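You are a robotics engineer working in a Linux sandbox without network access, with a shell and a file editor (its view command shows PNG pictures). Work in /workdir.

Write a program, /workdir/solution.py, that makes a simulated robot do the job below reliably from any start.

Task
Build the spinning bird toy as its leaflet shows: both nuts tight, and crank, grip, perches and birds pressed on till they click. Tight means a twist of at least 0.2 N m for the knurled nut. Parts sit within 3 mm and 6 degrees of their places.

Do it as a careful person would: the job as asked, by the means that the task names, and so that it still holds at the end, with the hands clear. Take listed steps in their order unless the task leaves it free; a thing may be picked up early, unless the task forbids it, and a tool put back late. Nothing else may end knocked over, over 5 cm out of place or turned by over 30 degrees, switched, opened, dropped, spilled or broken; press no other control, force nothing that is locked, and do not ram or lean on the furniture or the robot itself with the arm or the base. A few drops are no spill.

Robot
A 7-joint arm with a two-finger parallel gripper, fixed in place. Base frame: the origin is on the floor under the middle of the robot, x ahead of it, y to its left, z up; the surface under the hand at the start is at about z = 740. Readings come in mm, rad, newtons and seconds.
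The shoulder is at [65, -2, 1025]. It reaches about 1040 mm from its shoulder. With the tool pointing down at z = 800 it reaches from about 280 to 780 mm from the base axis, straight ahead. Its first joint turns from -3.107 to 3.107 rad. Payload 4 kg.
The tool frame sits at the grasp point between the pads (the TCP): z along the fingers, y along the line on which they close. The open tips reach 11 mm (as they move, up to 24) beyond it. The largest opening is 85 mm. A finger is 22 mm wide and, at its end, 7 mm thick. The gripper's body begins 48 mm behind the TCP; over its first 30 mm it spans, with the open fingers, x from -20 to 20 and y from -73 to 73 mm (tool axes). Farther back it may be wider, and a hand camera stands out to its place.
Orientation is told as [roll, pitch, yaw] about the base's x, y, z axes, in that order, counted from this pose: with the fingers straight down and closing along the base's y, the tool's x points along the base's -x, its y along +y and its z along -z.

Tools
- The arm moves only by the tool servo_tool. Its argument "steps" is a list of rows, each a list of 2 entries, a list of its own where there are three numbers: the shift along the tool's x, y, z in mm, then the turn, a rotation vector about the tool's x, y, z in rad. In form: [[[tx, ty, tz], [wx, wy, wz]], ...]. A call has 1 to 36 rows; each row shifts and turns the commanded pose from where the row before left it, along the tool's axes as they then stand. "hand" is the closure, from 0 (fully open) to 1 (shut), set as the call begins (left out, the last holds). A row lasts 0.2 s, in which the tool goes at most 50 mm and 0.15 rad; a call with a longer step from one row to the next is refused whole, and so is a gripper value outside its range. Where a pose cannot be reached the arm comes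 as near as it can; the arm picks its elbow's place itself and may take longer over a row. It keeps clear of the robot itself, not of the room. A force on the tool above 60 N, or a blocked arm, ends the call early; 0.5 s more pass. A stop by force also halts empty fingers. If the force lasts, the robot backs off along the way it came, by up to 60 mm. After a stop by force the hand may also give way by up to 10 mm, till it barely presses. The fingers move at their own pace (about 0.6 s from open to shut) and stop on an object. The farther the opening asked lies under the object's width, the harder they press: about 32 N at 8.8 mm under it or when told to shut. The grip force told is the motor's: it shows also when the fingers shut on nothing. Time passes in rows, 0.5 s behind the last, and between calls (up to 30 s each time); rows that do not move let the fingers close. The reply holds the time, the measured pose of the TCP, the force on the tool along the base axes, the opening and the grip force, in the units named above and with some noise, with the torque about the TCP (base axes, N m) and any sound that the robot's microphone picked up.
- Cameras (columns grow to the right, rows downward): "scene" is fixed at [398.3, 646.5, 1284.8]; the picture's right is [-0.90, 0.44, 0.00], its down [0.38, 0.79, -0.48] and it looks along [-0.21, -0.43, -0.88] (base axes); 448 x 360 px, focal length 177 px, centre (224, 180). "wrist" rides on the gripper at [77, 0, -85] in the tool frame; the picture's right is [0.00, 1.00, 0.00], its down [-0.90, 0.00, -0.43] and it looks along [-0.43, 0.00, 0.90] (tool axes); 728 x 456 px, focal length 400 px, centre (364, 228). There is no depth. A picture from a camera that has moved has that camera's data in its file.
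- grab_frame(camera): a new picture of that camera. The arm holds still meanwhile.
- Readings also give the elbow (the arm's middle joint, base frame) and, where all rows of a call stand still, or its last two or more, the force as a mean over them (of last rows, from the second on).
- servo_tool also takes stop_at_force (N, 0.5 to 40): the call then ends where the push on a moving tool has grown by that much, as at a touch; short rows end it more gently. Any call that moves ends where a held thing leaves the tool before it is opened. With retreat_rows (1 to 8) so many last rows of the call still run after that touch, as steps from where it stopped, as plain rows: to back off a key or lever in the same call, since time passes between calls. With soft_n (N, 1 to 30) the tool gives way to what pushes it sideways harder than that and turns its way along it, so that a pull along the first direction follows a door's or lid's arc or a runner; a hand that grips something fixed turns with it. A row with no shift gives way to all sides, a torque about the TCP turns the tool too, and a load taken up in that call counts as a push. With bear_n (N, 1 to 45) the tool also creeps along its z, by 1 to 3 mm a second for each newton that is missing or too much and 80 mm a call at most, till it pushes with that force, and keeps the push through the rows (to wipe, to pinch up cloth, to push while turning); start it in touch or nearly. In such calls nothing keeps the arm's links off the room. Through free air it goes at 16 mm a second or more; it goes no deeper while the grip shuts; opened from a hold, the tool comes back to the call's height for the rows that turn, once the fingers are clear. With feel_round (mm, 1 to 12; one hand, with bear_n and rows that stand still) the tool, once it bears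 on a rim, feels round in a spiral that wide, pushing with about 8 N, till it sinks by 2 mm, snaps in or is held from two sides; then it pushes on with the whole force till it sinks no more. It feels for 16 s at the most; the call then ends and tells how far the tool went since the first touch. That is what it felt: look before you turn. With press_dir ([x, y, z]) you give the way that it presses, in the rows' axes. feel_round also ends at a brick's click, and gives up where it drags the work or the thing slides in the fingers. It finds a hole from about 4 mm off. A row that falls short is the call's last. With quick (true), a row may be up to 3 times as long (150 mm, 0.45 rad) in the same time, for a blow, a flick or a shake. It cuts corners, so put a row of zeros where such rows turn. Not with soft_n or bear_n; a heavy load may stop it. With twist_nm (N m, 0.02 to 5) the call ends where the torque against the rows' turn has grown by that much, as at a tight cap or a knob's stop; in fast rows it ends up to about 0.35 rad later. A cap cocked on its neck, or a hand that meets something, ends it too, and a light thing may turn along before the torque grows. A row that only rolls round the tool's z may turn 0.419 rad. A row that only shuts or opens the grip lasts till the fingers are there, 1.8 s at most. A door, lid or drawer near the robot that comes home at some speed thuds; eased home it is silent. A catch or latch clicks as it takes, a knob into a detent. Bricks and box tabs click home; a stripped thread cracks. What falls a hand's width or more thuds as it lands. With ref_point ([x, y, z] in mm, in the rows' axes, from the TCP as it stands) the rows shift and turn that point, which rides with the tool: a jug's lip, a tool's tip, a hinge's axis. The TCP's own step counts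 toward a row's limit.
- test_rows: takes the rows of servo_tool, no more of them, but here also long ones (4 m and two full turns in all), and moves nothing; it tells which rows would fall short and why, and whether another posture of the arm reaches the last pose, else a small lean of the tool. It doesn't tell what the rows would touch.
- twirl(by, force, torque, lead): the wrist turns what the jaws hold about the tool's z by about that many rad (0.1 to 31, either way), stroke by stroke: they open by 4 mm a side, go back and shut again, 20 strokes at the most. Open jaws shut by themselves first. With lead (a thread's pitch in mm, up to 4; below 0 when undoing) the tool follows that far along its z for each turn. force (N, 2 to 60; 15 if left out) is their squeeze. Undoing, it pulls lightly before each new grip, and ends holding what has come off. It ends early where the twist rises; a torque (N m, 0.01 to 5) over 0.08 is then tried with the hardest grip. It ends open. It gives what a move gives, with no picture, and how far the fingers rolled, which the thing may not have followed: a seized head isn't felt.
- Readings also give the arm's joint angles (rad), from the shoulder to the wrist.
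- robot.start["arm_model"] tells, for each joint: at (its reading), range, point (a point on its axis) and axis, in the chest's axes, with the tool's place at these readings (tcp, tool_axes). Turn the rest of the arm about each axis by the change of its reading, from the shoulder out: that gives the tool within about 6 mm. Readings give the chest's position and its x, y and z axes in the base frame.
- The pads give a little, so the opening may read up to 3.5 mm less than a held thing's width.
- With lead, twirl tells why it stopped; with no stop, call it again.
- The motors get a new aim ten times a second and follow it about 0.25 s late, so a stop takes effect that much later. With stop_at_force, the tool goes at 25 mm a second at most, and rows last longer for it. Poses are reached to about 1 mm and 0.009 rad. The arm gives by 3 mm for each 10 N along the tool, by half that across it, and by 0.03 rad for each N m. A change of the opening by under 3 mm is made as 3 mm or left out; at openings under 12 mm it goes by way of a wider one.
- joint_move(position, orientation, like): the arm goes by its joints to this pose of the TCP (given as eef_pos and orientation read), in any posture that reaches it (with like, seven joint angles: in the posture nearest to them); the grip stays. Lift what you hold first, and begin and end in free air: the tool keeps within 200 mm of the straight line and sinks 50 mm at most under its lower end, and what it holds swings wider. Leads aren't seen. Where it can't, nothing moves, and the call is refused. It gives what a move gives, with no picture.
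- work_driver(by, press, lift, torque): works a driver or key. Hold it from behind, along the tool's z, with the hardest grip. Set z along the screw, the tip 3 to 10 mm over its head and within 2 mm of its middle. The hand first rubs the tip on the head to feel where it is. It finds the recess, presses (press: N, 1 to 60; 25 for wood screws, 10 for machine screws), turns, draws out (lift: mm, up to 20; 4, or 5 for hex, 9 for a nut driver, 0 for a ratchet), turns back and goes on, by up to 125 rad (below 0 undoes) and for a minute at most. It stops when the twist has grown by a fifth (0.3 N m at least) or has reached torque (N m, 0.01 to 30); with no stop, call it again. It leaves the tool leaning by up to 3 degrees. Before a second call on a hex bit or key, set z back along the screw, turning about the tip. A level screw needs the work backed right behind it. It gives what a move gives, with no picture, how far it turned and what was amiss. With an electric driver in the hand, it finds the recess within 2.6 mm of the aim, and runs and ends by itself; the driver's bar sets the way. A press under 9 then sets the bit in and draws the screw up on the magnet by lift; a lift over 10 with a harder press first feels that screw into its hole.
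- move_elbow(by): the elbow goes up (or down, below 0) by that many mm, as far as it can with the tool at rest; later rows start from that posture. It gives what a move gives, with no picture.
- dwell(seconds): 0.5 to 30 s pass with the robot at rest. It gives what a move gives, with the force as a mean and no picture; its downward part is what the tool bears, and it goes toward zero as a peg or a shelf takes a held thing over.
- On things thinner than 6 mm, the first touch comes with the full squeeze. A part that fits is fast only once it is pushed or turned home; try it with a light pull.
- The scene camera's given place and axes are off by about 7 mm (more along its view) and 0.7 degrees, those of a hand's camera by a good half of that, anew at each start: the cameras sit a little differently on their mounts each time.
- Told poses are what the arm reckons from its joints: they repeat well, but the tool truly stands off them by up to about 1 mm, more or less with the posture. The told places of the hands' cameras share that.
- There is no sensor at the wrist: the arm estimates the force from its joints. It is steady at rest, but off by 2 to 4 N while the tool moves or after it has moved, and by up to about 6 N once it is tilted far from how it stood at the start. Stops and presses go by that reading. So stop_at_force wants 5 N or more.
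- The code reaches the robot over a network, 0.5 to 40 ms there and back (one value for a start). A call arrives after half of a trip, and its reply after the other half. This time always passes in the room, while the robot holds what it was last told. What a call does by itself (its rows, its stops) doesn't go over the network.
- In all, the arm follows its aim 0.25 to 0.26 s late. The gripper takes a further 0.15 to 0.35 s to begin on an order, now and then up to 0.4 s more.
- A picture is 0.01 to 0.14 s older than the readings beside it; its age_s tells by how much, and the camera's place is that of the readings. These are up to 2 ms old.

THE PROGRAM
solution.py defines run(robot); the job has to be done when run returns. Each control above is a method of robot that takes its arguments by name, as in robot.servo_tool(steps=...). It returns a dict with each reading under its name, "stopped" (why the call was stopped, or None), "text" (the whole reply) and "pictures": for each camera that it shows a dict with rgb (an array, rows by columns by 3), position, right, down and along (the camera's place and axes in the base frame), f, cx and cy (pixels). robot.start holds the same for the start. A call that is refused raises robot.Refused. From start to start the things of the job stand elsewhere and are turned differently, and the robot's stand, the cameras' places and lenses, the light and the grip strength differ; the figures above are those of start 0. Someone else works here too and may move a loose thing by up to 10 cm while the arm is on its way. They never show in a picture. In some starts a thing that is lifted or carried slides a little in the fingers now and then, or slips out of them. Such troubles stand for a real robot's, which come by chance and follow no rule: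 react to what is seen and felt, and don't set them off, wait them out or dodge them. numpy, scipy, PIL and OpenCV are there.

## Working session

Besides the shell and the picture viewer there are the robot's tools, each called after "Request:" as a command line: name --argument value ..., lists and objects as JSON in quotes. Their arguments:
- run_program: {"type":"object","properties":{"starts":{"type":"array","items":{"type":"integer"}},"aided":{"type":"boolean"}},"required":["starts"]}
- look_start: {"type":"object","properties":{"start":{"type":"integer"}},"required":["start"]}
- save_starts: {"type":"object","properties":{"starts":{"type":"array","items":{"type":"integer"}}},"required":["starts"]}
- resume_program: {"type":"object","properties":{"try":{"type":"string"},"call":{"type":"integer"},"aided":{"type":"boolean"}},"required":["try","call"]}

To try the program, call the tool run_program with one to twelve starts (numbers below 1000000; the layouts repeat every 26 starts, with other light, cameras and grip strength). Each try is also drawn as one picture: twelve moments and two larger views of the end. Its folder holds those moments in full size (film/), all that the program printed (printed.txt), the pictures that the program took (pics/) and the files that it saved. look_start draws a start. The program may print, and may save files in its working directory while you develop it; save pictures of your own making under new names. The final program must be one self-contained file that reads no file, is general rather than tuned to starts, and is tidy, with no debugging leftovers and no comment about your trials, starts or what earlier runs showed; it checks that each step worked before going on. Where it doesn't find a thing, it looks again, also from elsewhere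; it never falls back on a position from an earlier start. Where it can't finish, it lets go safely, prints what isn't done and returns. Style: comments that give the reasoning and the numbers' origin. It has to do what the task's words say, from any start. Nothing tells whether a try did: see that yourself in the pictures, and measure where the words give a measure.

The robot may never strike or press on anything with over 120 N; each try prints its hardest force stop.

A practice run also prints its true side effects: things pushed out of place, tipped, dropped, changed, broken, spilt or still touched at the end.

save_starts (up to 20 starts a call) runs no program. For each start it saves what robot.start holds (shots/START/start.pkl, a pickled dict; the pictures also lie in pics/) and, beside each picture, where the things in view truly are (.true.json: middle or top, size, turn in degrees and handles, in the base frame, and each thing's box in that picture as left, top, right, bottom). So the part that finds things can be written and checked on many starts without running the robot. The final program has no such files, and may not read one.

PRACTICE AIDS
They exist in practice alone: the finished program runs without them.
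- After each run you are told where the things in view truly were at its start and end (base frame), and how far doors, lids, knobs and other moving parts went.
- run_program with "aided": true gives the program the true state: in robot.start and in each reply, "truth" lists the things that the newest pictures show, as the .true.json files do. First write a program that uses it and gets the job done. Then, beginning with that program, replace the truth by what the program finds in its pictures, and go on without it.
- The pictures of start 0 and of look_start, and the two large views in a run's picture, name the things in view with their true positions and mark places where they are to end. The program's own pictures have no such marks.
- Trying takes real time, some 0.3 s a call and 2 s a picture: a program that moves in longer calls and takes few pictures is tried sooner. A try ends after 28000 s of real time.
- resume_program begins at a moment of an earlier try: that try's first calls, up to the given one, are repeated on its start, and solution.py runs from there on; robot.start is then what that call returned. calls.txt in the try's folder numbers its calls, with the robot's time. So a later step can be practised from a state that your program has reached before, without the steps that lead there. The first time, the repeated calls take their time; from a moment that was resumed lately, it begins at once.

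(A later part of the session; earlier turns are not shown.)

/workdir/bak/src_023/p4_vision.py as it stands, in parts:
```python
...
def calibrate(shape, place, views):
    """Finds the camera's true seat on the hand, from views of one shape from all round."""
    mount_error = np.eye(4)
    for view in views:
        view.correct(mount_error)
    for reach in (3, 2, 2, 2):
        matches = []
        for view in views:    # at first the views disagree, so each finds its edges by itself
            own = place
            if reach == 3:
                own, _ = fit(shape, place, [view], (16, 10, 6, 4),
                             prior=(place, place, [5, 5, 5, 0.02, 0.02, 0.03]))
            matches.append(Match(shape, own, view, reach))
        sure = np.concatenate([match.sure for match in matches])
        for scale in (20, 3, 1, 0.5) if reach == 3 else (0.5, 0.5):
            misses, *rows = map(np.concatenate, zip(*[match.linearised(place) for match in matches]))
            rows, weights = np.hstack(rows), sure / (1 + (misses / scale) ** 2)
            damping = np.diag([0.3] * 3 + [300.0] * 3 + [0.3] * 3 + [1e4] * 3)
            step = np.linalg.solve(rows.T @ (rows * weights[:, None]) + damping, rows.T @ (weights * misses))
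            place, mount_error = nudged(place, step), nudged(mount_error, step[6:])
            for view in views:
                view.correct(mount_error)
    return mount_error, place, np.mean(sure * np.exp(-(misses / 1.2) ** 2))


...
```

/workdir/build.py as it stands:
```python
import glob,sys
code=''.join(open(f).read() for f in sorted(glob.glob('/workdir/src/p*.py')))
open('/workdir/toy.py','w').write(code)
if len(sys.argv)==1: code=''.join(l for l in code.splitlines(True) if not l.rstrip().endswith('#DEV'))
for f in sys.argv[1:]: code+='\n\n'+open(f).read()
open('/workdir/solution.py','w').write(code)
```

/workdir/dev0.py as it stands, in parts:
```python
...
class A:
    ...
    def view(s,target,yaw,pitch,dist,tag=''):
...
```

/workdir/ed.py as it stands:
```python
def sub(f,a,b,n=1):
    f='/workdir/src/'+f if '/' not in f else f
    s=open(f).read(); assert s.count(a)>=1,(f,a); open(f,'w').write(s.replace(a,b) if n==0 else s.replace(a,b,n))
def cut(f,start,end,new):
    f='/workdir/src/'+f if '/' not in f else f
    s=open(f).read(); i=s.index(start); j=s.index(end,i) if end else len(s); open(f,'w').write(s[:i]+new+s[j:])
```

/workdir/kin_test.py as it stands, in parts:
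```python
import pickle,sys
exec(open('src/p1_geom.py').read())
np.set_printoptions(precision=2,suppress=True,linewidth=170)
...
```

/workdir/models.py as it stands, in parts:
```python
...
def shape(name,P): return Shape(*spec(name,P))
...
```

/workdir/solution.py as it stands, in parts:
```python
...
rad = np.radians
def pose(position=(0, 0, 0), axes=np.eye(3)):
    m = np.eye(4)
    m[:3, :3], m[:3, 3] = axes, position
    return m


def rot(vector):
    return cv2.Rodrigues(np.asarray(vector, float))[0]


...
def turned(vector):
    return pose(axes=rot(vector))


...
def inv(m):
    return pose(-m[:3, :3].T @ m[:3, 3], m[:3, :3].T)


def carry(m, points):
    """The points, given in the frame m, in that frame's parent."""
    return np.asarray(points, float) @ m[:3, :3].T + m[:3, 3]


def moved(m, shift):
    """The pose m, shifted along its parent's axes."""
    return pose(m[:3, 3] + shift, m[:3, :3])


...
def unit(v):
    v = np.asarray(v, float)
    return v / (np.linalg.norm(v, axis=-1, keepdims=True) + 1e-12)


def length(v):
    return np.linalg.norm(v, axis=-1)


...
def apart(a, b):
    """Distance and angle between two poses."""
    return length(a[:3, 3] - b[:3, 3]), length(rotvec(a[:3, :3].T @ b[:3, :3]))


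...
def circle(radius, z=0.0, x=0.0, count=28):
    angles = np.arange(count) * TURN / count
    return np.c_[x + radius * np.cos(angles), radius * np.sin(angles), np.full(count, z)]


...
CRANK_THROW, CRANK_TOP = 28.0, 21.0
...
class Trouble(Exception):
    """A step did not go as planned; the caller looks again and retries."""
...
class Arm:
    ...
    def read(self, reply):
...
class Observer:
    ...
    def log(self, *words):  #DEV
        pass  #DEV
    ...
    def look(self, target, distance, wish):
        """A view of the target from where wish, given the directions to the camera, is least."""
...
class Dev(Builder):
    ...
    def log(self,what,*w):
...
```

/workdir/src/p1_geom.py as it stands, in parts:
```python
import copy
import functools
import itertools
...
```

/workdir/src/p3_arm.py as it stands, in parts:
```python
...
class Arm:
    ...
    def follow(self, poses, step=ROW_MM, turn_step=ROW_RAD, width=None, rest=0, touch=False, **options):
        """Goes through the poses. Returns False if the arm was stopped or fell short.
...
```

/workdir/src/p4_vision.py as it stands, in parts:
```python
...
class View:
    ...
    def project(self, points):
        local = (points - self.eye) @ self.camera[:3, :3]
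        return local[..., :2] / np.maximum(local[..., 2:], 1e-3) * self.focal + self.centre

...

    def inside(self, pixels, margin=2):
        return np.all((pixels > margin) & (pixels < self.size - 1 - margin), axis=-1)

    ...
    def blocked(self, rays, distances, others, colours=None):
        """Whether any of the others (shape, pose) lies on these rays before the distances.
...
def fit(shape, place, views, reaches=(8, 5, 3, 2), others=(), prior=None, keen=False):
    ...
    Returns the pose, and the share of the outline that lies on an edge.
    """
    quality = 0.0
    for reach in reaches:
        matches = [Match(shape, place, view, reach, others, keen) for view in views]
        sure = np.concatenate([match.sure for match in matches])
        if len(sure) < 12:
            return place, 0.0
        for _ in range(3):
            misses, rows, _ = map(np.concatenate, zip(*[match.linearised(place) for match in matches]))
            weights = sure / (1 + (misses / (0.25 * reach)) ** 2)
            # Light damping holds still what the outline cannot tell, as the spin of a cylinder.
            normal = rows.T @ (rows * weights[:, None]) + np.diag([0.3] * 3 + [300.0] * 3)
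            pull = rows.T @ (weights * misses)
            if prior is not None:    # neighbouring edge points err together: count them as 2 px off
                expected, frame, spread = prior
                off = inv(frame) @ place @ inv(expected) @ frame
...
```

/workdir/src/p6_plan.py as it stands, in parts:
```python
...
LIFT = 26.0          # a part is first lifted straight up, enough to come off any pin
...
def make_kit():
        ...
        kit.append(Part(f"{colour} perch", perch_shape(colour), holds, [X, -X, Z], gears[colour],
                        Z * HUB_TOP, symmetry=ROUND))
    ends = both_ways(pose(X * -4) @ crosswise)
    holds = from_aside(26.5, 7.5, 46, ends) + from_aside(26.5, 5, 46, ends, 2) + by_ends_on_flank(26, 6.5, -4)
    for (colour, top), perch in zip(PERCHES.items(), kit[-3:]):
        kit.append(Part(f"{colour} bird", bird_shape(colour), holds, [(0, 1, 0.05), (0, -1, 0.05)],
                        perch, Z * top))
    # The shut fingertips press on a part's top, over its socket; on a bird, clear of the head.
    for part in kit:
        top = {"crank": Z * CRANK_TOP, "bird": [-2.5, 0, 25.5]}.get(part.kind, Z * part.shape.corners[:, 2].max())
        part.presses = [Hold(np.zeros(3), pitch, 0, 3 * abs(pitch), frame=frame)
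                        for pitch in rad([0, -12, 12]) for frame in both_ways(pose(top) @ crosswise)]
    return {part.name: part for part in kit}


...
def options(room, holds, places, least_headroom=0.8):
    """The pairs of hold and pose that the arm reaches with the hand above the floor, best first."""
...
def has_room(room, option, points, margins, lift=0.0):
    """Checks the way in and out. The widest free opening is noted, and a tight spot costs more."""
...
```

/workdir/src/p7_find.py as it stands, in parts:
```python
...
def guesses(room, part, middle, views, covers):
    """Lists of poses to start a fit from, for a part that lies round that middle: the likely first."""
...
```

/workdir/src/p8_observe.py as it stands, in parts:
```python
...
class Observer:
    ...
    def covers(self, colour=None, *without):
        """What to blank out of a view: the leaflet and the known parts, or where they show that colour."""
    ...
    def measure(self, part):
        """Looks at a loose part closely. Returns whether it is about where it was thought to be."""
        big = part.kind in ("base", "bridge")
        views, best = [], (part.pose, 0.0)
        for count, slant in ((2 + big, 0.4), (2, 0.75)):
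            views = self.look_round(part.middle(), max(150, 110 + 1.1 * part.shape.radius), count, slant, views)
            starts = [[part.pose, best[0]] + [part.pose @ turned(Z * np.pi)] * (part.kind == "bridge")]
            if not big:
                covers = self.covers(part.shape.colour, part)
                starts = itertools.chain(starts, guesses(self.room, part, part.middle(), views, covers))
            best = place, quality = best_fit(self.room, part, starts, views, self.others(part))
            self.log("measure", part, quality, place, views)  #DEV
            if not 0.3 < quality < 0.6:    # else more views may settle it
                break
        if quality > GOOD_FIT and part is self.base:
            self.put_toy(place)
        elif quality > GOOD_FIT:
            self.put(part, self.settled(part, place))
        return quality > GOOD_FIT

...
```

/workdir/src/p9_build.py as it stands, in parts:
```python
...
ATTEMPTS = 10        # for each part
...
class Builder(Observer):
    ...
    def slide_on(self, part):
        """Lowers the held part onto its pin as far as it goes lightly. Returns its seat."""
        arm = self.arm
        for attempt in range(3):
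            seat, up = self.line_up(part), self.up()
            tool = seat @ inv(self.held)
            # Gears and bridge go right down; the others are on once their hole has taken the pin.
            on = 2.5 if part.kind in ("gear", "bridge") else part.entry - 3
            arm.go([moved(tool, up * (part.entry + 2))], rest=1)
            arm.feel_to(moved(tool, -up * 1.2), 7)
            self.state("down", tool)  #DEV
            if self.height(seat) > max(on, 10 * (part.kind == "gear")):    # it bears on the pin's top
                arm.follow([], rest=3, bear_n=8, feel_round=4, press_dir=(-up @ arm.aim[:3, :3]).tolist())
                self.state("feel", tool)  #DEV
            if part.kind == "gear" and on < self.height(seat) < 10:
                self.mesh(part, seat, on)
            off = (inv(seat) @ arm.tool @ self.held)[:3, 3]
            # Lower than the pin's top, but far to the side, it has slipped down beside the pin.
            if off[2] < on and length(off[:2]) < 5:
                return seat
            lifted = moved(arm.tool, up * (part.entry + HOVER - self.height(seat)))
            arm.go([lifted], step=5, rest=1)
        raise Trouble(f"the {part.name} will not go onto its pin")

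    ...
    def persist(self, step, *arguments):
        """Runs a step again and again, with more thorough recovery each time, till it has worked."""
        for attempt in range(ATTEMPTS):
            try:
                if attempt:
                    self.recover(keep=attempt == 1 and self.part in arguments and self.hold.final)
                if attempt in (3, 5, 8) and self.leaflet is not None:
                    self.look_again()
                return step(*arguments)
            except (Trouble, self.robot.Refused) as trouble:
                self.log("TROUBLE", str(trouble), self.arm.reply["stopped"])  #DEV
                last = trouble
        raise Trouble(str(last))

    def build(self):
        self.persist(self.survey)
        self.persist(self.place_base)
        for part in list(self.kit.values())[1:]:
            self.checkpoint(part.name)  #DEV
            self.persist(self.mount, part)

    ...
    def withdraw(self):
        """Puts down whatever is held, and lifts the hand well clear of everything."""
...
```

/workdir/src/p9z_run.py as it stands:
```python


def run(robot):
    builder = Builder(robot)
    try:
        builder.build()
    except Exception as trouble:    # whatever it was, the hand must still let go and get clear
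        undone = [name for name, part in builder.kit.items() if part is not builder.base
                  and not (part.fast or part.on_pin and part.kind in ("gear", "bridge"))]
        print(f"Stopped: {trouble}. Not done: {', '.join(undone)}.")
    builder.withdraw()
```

```bash
cd /workdir && cat src/p7_find.py
```

```text
# ----------------------------------------------------------------------------------------------
# Finding things: pictures are laid onto planes, and there they agree only on what lies in them
# ----------------------------------------------------------------------------------------------

class Chart:
    """A grid of square cells in the x-y plane of a frame."""

    def __init__(self, frame, low, high, cell):
        self.corner, self.cell = frame @ pose([*low, 0]), cell
        self.size = tuple(int((b - a) / cell) + 1 for a, b in zip(low, high))

    def lay(self, view, image, up=0.0):
        seen = inv(view.camera) @ self.corner @ pose(Z * up)
        lens = np.array([[view.focal, 0, view.centre[0]], [0, view.focal, view.centre[1]], [0, 0, 1]])
        return cv2.warpPerspective(image, lens @ (seen[:3, [0, 1, 3]] * [self.cell, self.cell, 1]),
                                   self.size, flags=cv2.INTER_LINEAR | cv2.WARP_INVERSE_MAP)

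    def mean(self, layers, up=0.0, least=1):
        """The mean of the layers in each cell that at least so many of them show, else 0."""
        total, count = np.moveaxis(sum(self.lay(view, image, up) for view, image in layers), -1, 0)
        return np.where(count > least - 0.5, total / np.maximum(count, 0.5), 0)

    def points(self, rows, columns, up=0.0):
        return carry(self.corner, np.stack(np.broadcast_arrays(columns * self.cell, rows * self.cell, up), -1))


def uncovered(view, covers, margin):
    """1 where the view counts: not within the margin (pixels) of the hand, its load or the covers.

    covers: convex pieces, the lowest first, as (corners, 0); one with 1 lays open what it lies over.
    """
    counts = np.ones(view.rgb.shape[:2], np.float32)
    hand = [(carry(place, piece), 0) for shape, place in view.hand.items() for _, piece in shape.pieces]
    for corners, value in [*covers, *hand]:
        if np.all((corners - view.eye) @ view.camera[:3, 2] > 5):
            cv2.fillConvexPoly(counts, cv2.convexHull(view.project(corners).astype(np.int32)), value)
    return cv2.erode(counts, np.ones((2 * margin + 1,) * 2))


def layers_of(views, image_of, covers=()):
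    """For each view an image, and where it counts."""
    counts = [uncovered(view, covers, 4) for view in views]
    return [(view, np.dstack([image_of(view) * count, count]).astype(np.float32))
            for view, count in zip(views, counts)]


def veiled(view, covers):
    """A copy of the view in which the covers tell neither for nor against a colour."""
    view = copy.copy(view)
    view.masks, view.counts = {}, uncovered(view, covers, 2)
    return view


def brightness(view, black=10):
    return np.log(view.rgb.mean(axis=2) + black)


def contrast(view, fine=1.5, coarse=9.0):
    """Brightness against the near surroundings, so that soft shadows drop out."""
    light = brightness(view)
    return np.clip(cv2.GaussianBlur(light, (0, 0), fine) - cv2.GaussianBlur(light, (0, 0), coarse), -0.1, 0.1)


def roundness(view):
    """High on a nut: a grey spot where edges of all directions lie close together."""
    light = cv2.GaussianBlur(brightness(view, 80), (0, 0), 0.9)    # dark, grainy spots count less
    slopes = np.dstack([cv2.Sobel(light, -1, 1, 0), cv2.Sobel(light, -1, 0, 1)])
    strength = length(slopes)[..., None]
    x, y = np.moveaxis(slopes * strength / (strength ** 2 + 0.22 ** 2), -1, 0)
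    xx, xy, yy = (cv2.GaussianBlur(product, (0, 0), 7.5) for product in (x * x, x * y, y * y))
    coloured = cv2.GaussianBlur(hue_and_saturation(view.rgb)[1], (0, 0), 3)
    return ((xx + yy) / 2 - np.hypot((xx - yy) / 2, xy)) * np.clip((0.33 - coloured) / 0.12, 0, 1)


def find_rectangle(chart, image, half, rim, yaws):
    """The pose of the rectangle that is brightest just inside its edge, against just outside."""
    reach = int((length(half) + rim) / chart.cell) + 1
    y, x = np.mgrid[-reach:reach + 1, -reach:reach + 1] * chart.cell
    found = []
    for yaw in yaws:
        cos, sin = np.cos(yaw), np.sin(yaw)
        out = np.maximum(np.abs(x * cos + y * sin) - half[0], np.abs(y * cos - x * sin) - half[1])
        kernel = (np.clip(-out / chart.cell, -1, 1) * (np.abs(out) < rim)).astype(np.float32)
        scores = cv2.filter2D(image, -1, kernel / np.abs(kernel).sum(), borderType=cv2.BORDER_CONSTANT)
        _, score, _, (column, row) = cv2.minMaxLoc(scores)
        found.append((score, pose(chart.points(row, column), chart.corner[:3, :3] @ rot(Z * yaw))))
    return max(found, key=lambda item: item[0])[::-1]


def find_board(views, near=None):
    """The dark board on the light table, with y pointing away from the robot; and a score."""
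    layers = layers_of(views, contrast)
    if near is None:
        chart = Chart(pose(Z * (TABLE_Z + BOARD_THICK)), (-200, -1000), (1200, 1000), 5.0)
        near, _ = find_rectangle(chart, -chart.mean(layers), BOARD_HALF, 12, rad(np.arange(0, 180, 1.5)))
    chart = Chart(near, -BOARD_HALF - 40, BOARD_HALF + 40, 1.5)
    board, score = find_rectangle(chart, -chart.mean(layers), BOARD_HALF, 6, rad(np.arange(-1.5, 1.6, 0.25)))
    return board @ turned(Z * np.pi * (board[:3, 1] @ (board[:3, 3] - SHOULDER) < 0)), score


# The leaflet stands beyond the board and leans back; its face is 420 x 306 mm, at 60 degrees.
LEAFLET_HALF, LEAFLET_LONG, LEAFLET_SLOPE = 210.0, 306.0, rad(60)


def find_leaflet(views, board):
    """The middle of the leaflet's lower edge: on its plane all views show the same print."""
    layers = layers_of(views, lambda view: contrast(view, 2.0, 6.0))
    found = []
    for across in np.arange(195, 360, 5):
        for yaw in rad(np.arange(-14, 15, 2)):
            frame = board @ pose([0, across, -BOARD_THICK], rot(Z * yaw) @ rot(X * LEAFLET_SLOPE))
            chart = Chart(frame, (-480, 12), (480, 140), 4.0)
            laid = np.array([chart.lay(view, image) for view, image in layers])
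            values, count = laid[..., 0], laid[..., 1].sum(axis=0)
            agree = (values.sum(axis=0) ** 2 - (values ** 2).sum(axis=0)) / np.maximum(count, 1)
            sums = np.convolve(agree.sum(axis=0) - 0.01, np.ones(int(2 * LEAFLET_HALF / chart.cell)), "same")
            found.append((sums.max(), frame @ pose(X * (np.argmax(sums) * chart.cell - 480))))
    return max(found, key=lambda item: item[0])[1]


def leaflet_cloud(frame, doubt):
    """Points on its face, taken wider (the print ends before the paper) and nearer by the doubt."""
    half = LEAFLET_HALF + 20 + doubt
    face = np.mgrid[-half:half + 1:10, -doubt:LEAFLET_LONG + 10:10, 0:1].reshape(3, -1).T
    return carry(frame, face + Z * doubt)


def leaflet_tiles(frame):
    """Its face in pieces, to blank out: it shows drawings of all the parts."""
    return [(carry(frame, [x, y, 0] + CORNERS * [96, 80, 0]), 0)
            for x in np.arange(-240, 240, 96) for y in np.arange(0, LEAFLET_LONG, 80)]


def find_plank(part, views, chart, top, covers=()):
    """Poses to try for base or bridge: the rectangle of its colour, either way round."""
    layers = layers_of(views, lambda view: view.mask(part.shape.colour), covers)
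    corners = part.shape.pieces[0][1]
    place, _ = find_rectangle(chart, chart.mean(layers, top), corners[:, :2].max(axis=0), 14,
                              rad(np.arange(0, 180, 2)))
    return list(moved(place, Z * (top - corners[:, 2].max())) @ spins(2))


def coloured_points(colour, views, chart, heights, covers=(), share=0.68):
    """The points of space that show this colour in nearly all of the views that see them."""
    layers = layers_of(views, lambda view: view.mask(colour), covers)
    return np.vstack([chart.points(*np.nonzero(chart.mean(layers, up, 2) > share), up) for up in heights])


def round_points(views, chart, covers, up):
    """The middles of small, round, grey things, the most marked first."""
    image = chart.mean(layers_of(views, roundness, covers), up, 2).astype(np.float32)
    image = cv2.GaussianBlur(image, (0, 0), 4 / chart.cell)
    span = int(24 / chart.cell) | 1
    rows, columns = np.nonzero((image == cv2.dilate(image, np.ones((span, span)))) & (image > 0.04))
    order = np.argsort(-image[rows, columns])
    return chart.points(rows[order], columns[order], up)


def heaps(points, radius, least=8):
    """The middles of the heaps of about that radius among the points, the biggest first."""
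    middles, free = [], np.ones(len(points), bool)
    crowds = cKDTree(points).query_ball_point(points, radius / 2, return_length=True)
    while free.any():
        seed = np.argmax(crowds * free)
        middle = points[seed]
        for _ in range(5):
            near = free & (length(points - middle) < radius)
            middle = points[near].mean(axis=0)
        middles += [(near.sum(), middle)] * int(near.sum() >= least)
        free &= ~near
        free[seed] = False
    return [middle for _, middle in sorted(middles, key=lambda item: -item[0])]


def guesses(room, part, middle, views, covers):
    """Lists of poses to start a fit from, for a part that lies round that middle: the likely first."""
    shape, views = part.shape, [veiled(view, covers) for view in views]
    if part.kind == "nut":
        yield [pose(middle - shape.middle)]
        yield rough_nut_poses(middle, views, 8)
        yield [pose(middle, rot(level(towards) * np.pi / 2)) @ pose(-shape.middle)    # on its side
               for towards in rad(np.arange(0, 360, 45))]
        return
    # The silhouette tells little about the phase of a gear's teeth, so three are tried.
    phases = spins(3 * part.symmetry)[:3] if part.kind == "gear" else spins(1)
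    resting = []
    for up in part.rests:
        height = shape.centroid @ up - (shape.corners @ up).min()
        at = blob_middle(shape.colour, middle, shape.radius + 2, views, room.floor(middle) + height)
        resting.append(pose(at) @ spins(36) @ turned(swing(up, Z)) @ pose(-shape.centroid))
    free = pose(blob_middle(shape.colour, middle, shape.radius + 2, views)) @ TURNS @ pose(-shape.centroid)
    for places, count, spread in ((np.concatenate(resting), 4, [1.5, 1.5, 0.3, 0.03, 0.03, 0.08]),
                                  (free, 10, [2, 2, 2, 0.12, 0.12, 0.12])):
        found = rough_poses(shape, places, views, -(-count // len(phases)), spread)
        yield [place @ phase for place in found for phase in phases]


def sunk(room, part, place):
    """How far the part would lie under the floor in that pose."""
    points = carry(place, part.shape.skin()[0])
    return (room.floor(points, -3) - points[:, 2]).max()


def nearest_rest(part, place):
    """The pose turned about its middle into the nearest stable attitude, and the angle of that turn."""
    up, middle = place[2, :3], pose(part.shape.middle)
    rests = [Z, -Z, *part.rests] + [unit(up * [1, 1, 0])] * (part.symmetry == ROUND)
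    rest = min(rests, key=lambda rest: angle_between(rest, up))
    return place @ middle @ turned(swing(rest, up)) @ inv(middle), angle_between(rest, up)


def best_fit(room, part, groups, views, others):
    """The best fit from the groups of poses, of which later ones are only tried if need be.

    A wrong pose often lies at a wrong depth, so it counts against a pose to lie in another part,
    or to sink or float by over a hundredth of its distance. A cylinder is also tried end for end.
    """
    def tried(place, reaches, prior=None):
        place, quality = fit(part.shape, place, views, reaches, others, prior)
        depth, doubt = sunk(room, part, place), length(views[0].eye - place[:3, 3]) / 100
        afloat = -depth
        for shape, other in others:
            if length(carry(other, shape.middle) - place[:3, 3]) < shape.radius + 2 * part.shape.radius:
                gaps = shape.gaps(carry(inv(other) @ place, part.shape.facets[0]))
                quality, afloat = quality - min(np.mean(gaps < -1), 0.3), min(afloat, gaps.min())
        quality -= np.clip(0.03 * (depth - doubt), 0, 0.4) + np.clip(0.03 * (afloat - doubt), 0, 0.08)
        if part.kind == "nut":    # any edge passes for bare metal; a true nut's marks add up to 1.3 or more
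            quality -= np.clip(0.3 * (1.3 - nut_marks(place[None], views)[0]), 0, 0.2)
        return place, quality

    best = None, -1.0
    for places in groups:
        fits = sorted((tried(place, (8, 5)) for place in places), key=lambda found: -found[1])
        places = [place for place, _ in fits[:3]]
        if part.symmetry == ROUND:
            middle = pose(part.shape.pieces[0][1].mean(axis=0) if part.kind == "nut" else part.shape.middle)
            places = places[:2] + [place @ middle @ turned(X * np.pi) @ inv(middle) for place in places[:2]]
        fits = [tried(place, (6, 4, 3, 2)) for place in places]
        for place, _ in list(fits):    # a dark shadow can pull a free fit askew
            place, angle = nearest_rest(part, place)
            if rad(3) < angle < rad(35):
                place = moved(place, Z * sunk(room, part, place))
                frame = pose(carry(place, part.shape.middle))
                fits.append(tried(place, (5, 3, 2), (place, frame, [3, 3, 0.2, 0.01, 0.01, 1])))
        best = max([best] + fits, key=lambda found: found[1])
        if best[1] > 0.65:
            break
    return best


def views_of(middle, views, count=3):
    """The nearest few views that show the point well."""
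    shown = [view for view in views if view.inside(view.project(middle), 15)
             and not view.blocked(unit([middle - view.eye]), length([middle - view.eye]), view.hand.items())[0]]
    return sorted(shown, key=lambda view: length(view.eye - middle))[:count]
```

```bash
cd /workdir && cat > e.py <<'EOF'
from ed import *
sub('p1_geom.py','import copy\n','''"""Builds the spinning bird toy in its leaflet's order.

The hand camera surveys the work board and is calibrated on the toy's base. Each part is then
found by fitting its known shape to the edges seen, taken in a hold that also suits its place
on the toy (or first laid down so that there is one), checked in the fingers, and lowered onto
its pin by feel. Nuts are spun down till the torque is reached, and push fits are pressed till
they click. A step that fails its check is tried again after a new look.
"""

import copy
''')
sub('p9_build.py','''            except (Trouble, self.robot.Refused) as trouble:
                self.log("TROUBLE", str(trouble), self.arm.reply["stopped"])  #DEV
                last = trouble
        raise Trouble(str(last))''','''            except Exception as trouble:    # a refused call or a fit that breaks down counts as well
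                self.log("TROUBLE", repr(trouble), self.arm.reply["stopped"])  #DEV
                print(f"Setback: {trouble}.")
        raise Trouble(f"{ATTEMPTS} attempts at one step have failed")''')
sub('p9_build.py','''            except (Trouble, self.robot.Refused) as trouble:
                print(f"While''','''            except Exception as trouble:    # whatever it was, the later steps must still run
                print(f"While''')
open('src/p9z_run.py','w').write('''

def run(robot):
    builder = Builder(robot)
    try:
        builder.build()
    except Trouble as trouble:
        print(f"Stopped: {trouble}.")
    builder.withdraw()
    undone = [name for name, part in builder.kit.items() if part is not builder.base
              and not (part.fast or part.on_pin and part.kind in ("gear", "bridge"))]
    if undone:
        print(f"Not on, not tight or not heard to click: {', '.join(undone)}.")
    else:
        print("The toy is built: both nuts are tight and every push fit has clicked.")
''')
EOF
python3 e.py; python3 build.py; awk 'length>110{print FILENAME":"FNR": "$0}' solution.py; wc solution.py; grep -n "self.log\|self.state\|checkpoint\|DEV\|\.why\|\.frame" solution.py; cat > lint.py <<'EOF'
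import ast,re,collections
src=open('/workdir/solution.py').read(); t=ast.parse(src)
words=collections.Counter(re.findall(r'\w+',src))
for n in ast.walk(t):
    if isinstance(n,(ast.FunctionDef,ast.ClassDef)) and words[n.name]<2 and not n.name.startswith('__'): print('unused def',n.name)
    if isinstance(n,ast.FunctionDef):
        st={x.id for x in ast.walk(n) if isinstance(x,ast.Name) and isinstance(x.ctx,ast.Store)}|{a.arg for a in n.args.args}
        ld={x.id for x in ast.walk(n) if isinstance(x,ast.Name) and isinstance(x.ctx,ast.Load)}
        if st-ld-{'_','self'}: print('unused local',n.name,st-ld-{'_','self'})
ld={x.id for x in ast.walk(t) if isinstance(x,ast.Name) and isinstance(x.ctx,ast.Load)}
for n in t.body:
    if isinstance(n,ast.Assign):
        for x in ast.walk(n):
            if isinstance(x,ast.Name) and isinstance(x.ctx,ast.Store) and x.id not in ld: print('unused global',x.id)
    if isinstance(n,(ast.Import,ast.ImportFrom)):
        for a in n.names:
            if (a.asname or a.name) not in ld: print('unused import',a.name)
st={x.attr for x in ast.walk(t) if isinstance(x,ast.Attribute) and isinstance(x.ctx,ast.Store)}
la={x.attr for x in ast.walk(t) if isinstance(x,ast.Attribute) and isinstance(x.ctx,ast.Load)}
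print('unread attrs',st-la)
import builtins
defs={x.id for x in ast.walk(t) if isinstance(x,ast.Name) and isinstance(x.ctx,ast.Store)}|{x.name for x in ast.walk(t) if isinstance(x,(ast.FunctionDef,ast.ClassDef,ast.ExceptHandler))}|{x.arg for x in ast.walk(t) if isinstance(x,ast.arg)}|{a.asname or a.name for x in ast.walk(t) if isinstance(x,(ast.Import,ast.ImportFrom)) for a in x.names}
print('undefined',ld-defs-set(dir(builtins)))
EOF
python3 lint.py
```

```text
solution.py:488:             if self.follow([goal], step=3, stop_at_force=force, touch=True) or apart(before, self.tool)[0] < 1:
solution.py:828: NUT_RINGS = np.array([np.vstack([circle(radius, z, count=10) for radius, z in zip((2.6, 6, 11, 14.2), heights)])
solution.py:865:         if len(kept) < 3 * count and all(np.sum(places[index, :3, :3] * places[k, :3, :3]) < 2.7 for k in kept):
solution.py:1181:         frames = [frame @ pose(Z * lowest, rot(X * rad(side * roll))) for frame in both_ways(middle) for side in (-1, 1)]
solution.py:1188:                        1.5 + abs(aside) / 20 - depth / 5, False) for depth in (5, 1.5) for aside in (0, -7, 7)]
solution.py:1213:         top = {"crank": Z * CRANK_TOP, "bird": [-2.5, 0, 25.5]}.get(part.kind, Z * part.shape.corners[:, 2].max())
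solution.py:1387:     usable = {option.hold for option in options(room, holds, places) if has_room(room, option, points, [8], LIFT)}
solution.py:1458:         return carry(self.corner, np.stack(np.broadcast_arrays(columns * self.cell, rows * self.cell, up), -1))
solution.py:1688:              and not view.blocked(unit([middle - view.eye]), length([middle - view.eye]), view.hand.items())[0]]
solution.py:1928:                 starts = [planks[index]] if planks else guesses(self.room, part, middle, near, self.covers(colour))
solution.py:1948:             views = self.look_round(part.middle(), max(150, 110 + 1.1 * part.shape.radius), count, slant, views)
solution.py:2094:                 starts = [moved(pads @ turned(turn) @ inv(pads) @ expected, down * drop) for turn, drop in moves]
solution.py:2303:             if not arm.follow([moved(arm.aim, -up * 2.5 - 0.6 * (gone - up * (gone @ up)))], step=1.5, touch=True):
  2481  15757 125558 solution.py
unused def on_plane
unused local slide_on {'attempt'}
unread attrs set()
undefined set()
```

```bash
cd /workdir && cat > e.py <<'EOF'
from ed import *
cut('p4_vision.py','    def on_plane','    def inside','')
sub('p9_build.py','for attempt in range(3):','for _ in range(3):')
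sub('p3_arm.py','''            if self.follow([goal], step=3, stop_at_force=force, touch=True) or apart(before, self.tool)[0] < 1:
''','''            arrived = self.follow([goal], step=3, stop_at_force=force, touch=True)
            if arrived or apart(before, self.tool)[0] < 1:
''')
sub('p4_vision.py','''NUT_RINGS = np.array([np.vstack([circle(radius, z, count=10) for radius, z in zip((2.6, 6, 11, 14.2), heights)])
''','''NUT_RINGS = np.array([np.vstack([circle(r, z, count=10) for r, z in zip((2.6, 6, 11, 14.2), heights)])
''')
sub('p4_vision.py','''        if len(kept) < 3 * count and all(np.sum(places[index, :3, :3] * places[k, :3, :3]) < 2.7 for k in kept):
''','''        traces = np.sum(places[index, :3, :3] * places[kept, :3, :3], axis=(1, 2))
        if len(kept) < 3 * count and np.all(traces < 2.7):    # over 32 degrees from those kept
''')
sub('p6_plan.py','''        frames = [frame @ pose(Z * lowest, rot(X * rad(side * roll))) for frame in both_ways(middle) for side in (-1, 1)]
''','''        frames = [frame @ pose(Z * lowest, rot(X * rad(side * roll)))
                  for frame in both_ways(middle) for side in (-1, 1)]
''')
sub('p6_plan.py','''                       1.5 + abs(aside) / 20 - depth / 5, False) for depth in (5, 1.5) for aside in (0, -7, 7)]
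''','''                       1.5 + abs(aside) / 20 - depth / 5, False)
                  for depth in (5, 1.5) for aside in (0, -7, 7)]
''')
sub('p6_plan.py','''    for part in kit:
        top = {"crank": Z * CRANK_TOP, "bird": [-2.5, 0, 25.5]}.get(part.kind, Z * part.shape.corners[:, 2].max())
''','''    tops = {"crank": Z * CRANK_TOP, "bird": [-2.5, 0, 25.5]}
    for part in kit:
        top = tops.get(part.kind, Z * part.shape.corners[:, 2].max())
''')
sub('p6_plan.py','''options(room, holds, places) if has_room(room, option, points, [8], LIFT)}''','''options(room, holds, places)
              if has_room(room, option, points, [8], LIFT)}''')
sub('p7_find.py','''        return carry(self.corner, np.stack(np.broadcast_arrays(columns * self.cell, rows * self.cell, up), -1))
''','''        local = np.broadcast_arrays(columns * self.cell, rows * self.cell, up)
        return carry(self.corner, np.stack(local, -1))
''')
cut('p7_find.py','    shown = [view for view in views if view.inside','',  '''    def shows(view):
        sight = [middle - view.eye]
        return (view.inside(view.project(middle), 15)
                and not view.blocked(unit(sight), length(sight), view.hand.items())[0])

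    return sorted(filter(shows, views), key=lambda view: length(view.eye - middle))[:count]
''')
sub('p8_observe.py','''                starts = [planks[index]] if planks else guesses(self.room, part, middle, near, self.covers(colour))
''','''                starts = ([planks[index]] if planks
                          else guesses(self.room, part, middle, near, self.covers(colour)))
''')
sub('p8_observe.py','''        views, best = [], (part.pose, 0.0)
''','''        views, best, distance = [], (part.pose, 0.0), max(150, 110 + 1.1 * part.shape.radius)
''')
sub('p8_observe.py','part.middle(), max(150, 110 + 1.1 * part.shape.radius), count','part.middle(), distance, count')
sub('p9_build.py','''                starts = [moved(pads @ turned(turn) @ inv(pads) @ expected, down * drop) for turn, drop in moves]
''','''                starts = [moved(pads @ turned(turn) @ inv(pads) @ expected, down * drop)
                          for turn, drop in moves]
''')
sub('p9_build.py','''            if not arm.follow([moved(arm.aim, -up * 2.5 - 0.6 * (gone - up * (gone @ up)))], step=1.5, touch=True):
''','''            aside = gone - up * (gone @ up)
            if not arm.follow([moved(arm.aim, -up * 2.5 - 0.6 * aside)], step=1.5, touch=True):
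''')
sub('p4_vision.py','''    return mount''','''    return mount''') if 0 else None
EOF
python3 e.py; python3 build.py; awk 'length>110{print FILENAME":"FNR": "$0}' solution.py; python3 lint.py; sed -n '/^def calibrate/,/^def even_tilts/p' solution.py; python3 t27.py measure bird 024_start191; python3 t27.py candidate bird 024_start191 | cut -c1-170
```

```text
unread attrs set()
undefined set()
def calibrate(shape, place, views):
    """Finds the errors of the camera's seat and the joints' zeros, from views of one shape.

    Returns them, the shape's pose and the share of its outline that lies on an edge.
    """
    errors = np.zeros(13)
    stiffness = np.r_[np.zeros(6), (2.0 / LIKELY_ERRORS) ** 2]    # edge points count as 2 px off
    damping = np.r_[[0.3] * 3, [300.0] * 3, np.zeros(13)]
    for view in views:
        view.correct(errors)
    for reach in (3, 2, 2, 2):
        matches = []
        for view in views:    # at first the views disagree, so each finds its edges by itself
            own = place
            if reach == 3:
                own, _ = fit(shape, place, [view], (16, 10, 6, 4),
                             prior=(place, place, [5, 5, 5, 0.02, 0.02, 0.03]))
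            matches.append(Match(shape, own, view, reach))
        sure = np.concatenate([match.sure for match in matches])
        for scale in (20, 3, 1, 0.5) if reach == 3 else (0.5, 0.5):
            misses, rows = [], []
            for match in matches:
                view, (miss, by_shape, by_camera) = match.view, match.linearised(place)
                shifts, turns = np.split(view.screws, 2, axis=1)
                axes = view.camera[:3, :3]
                by_joints = by_camera @ np.c_[(shifts + np.cross(turns, view.eye)) @ axes, turns @ axes].T
                misses, rows = misses + [miss], rows + [np.c_[by_shape, by_camera, by_joints]]
            misses, rows = np.concatenate(misses), np.vstack(rows)
            weights = sure / (1 + (misses / scale) ** 2)
            step = np.linalg.solve(rows.T @ (rows * weights[:, None]) + np.diag(stiffness + damping),
                                   rows.T @ (weights * misses) - stiffness * np.r_[np.zeros(6), errors])
            place, errors = place @ small_move(step), errors + step[6:]
            for view in views:
                view.correct(errors)
    return errors, place, np.mean(sure * np.exp(-(misses / 1.2) ** 2))


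def even_tilts(step):

191   60 blue bird  old q0.78 [743 -44 758] tilt  86.4 | new q0.78 [743 -44 758] tilt 86 sunk 1.1  [12, 11] 0.2s
191   60 yellow bird old q0.71 [783  39 760] tilt  87.4 | new q0.71 [783  39 760] tilt 88 sunk -0.8  [12, 11] 0.2s
191   60 red bird   old q0.75 [901 189 749] tilt  87.2 | new q0.75 [901 189 749] tilt 87 sunk 0.1  [12, 11] 0.2s
```

```bash
cd /workdir && cp -r src bak/src_025 && cp solution.py bak/solution_025.py
```

```text
(no output)
```

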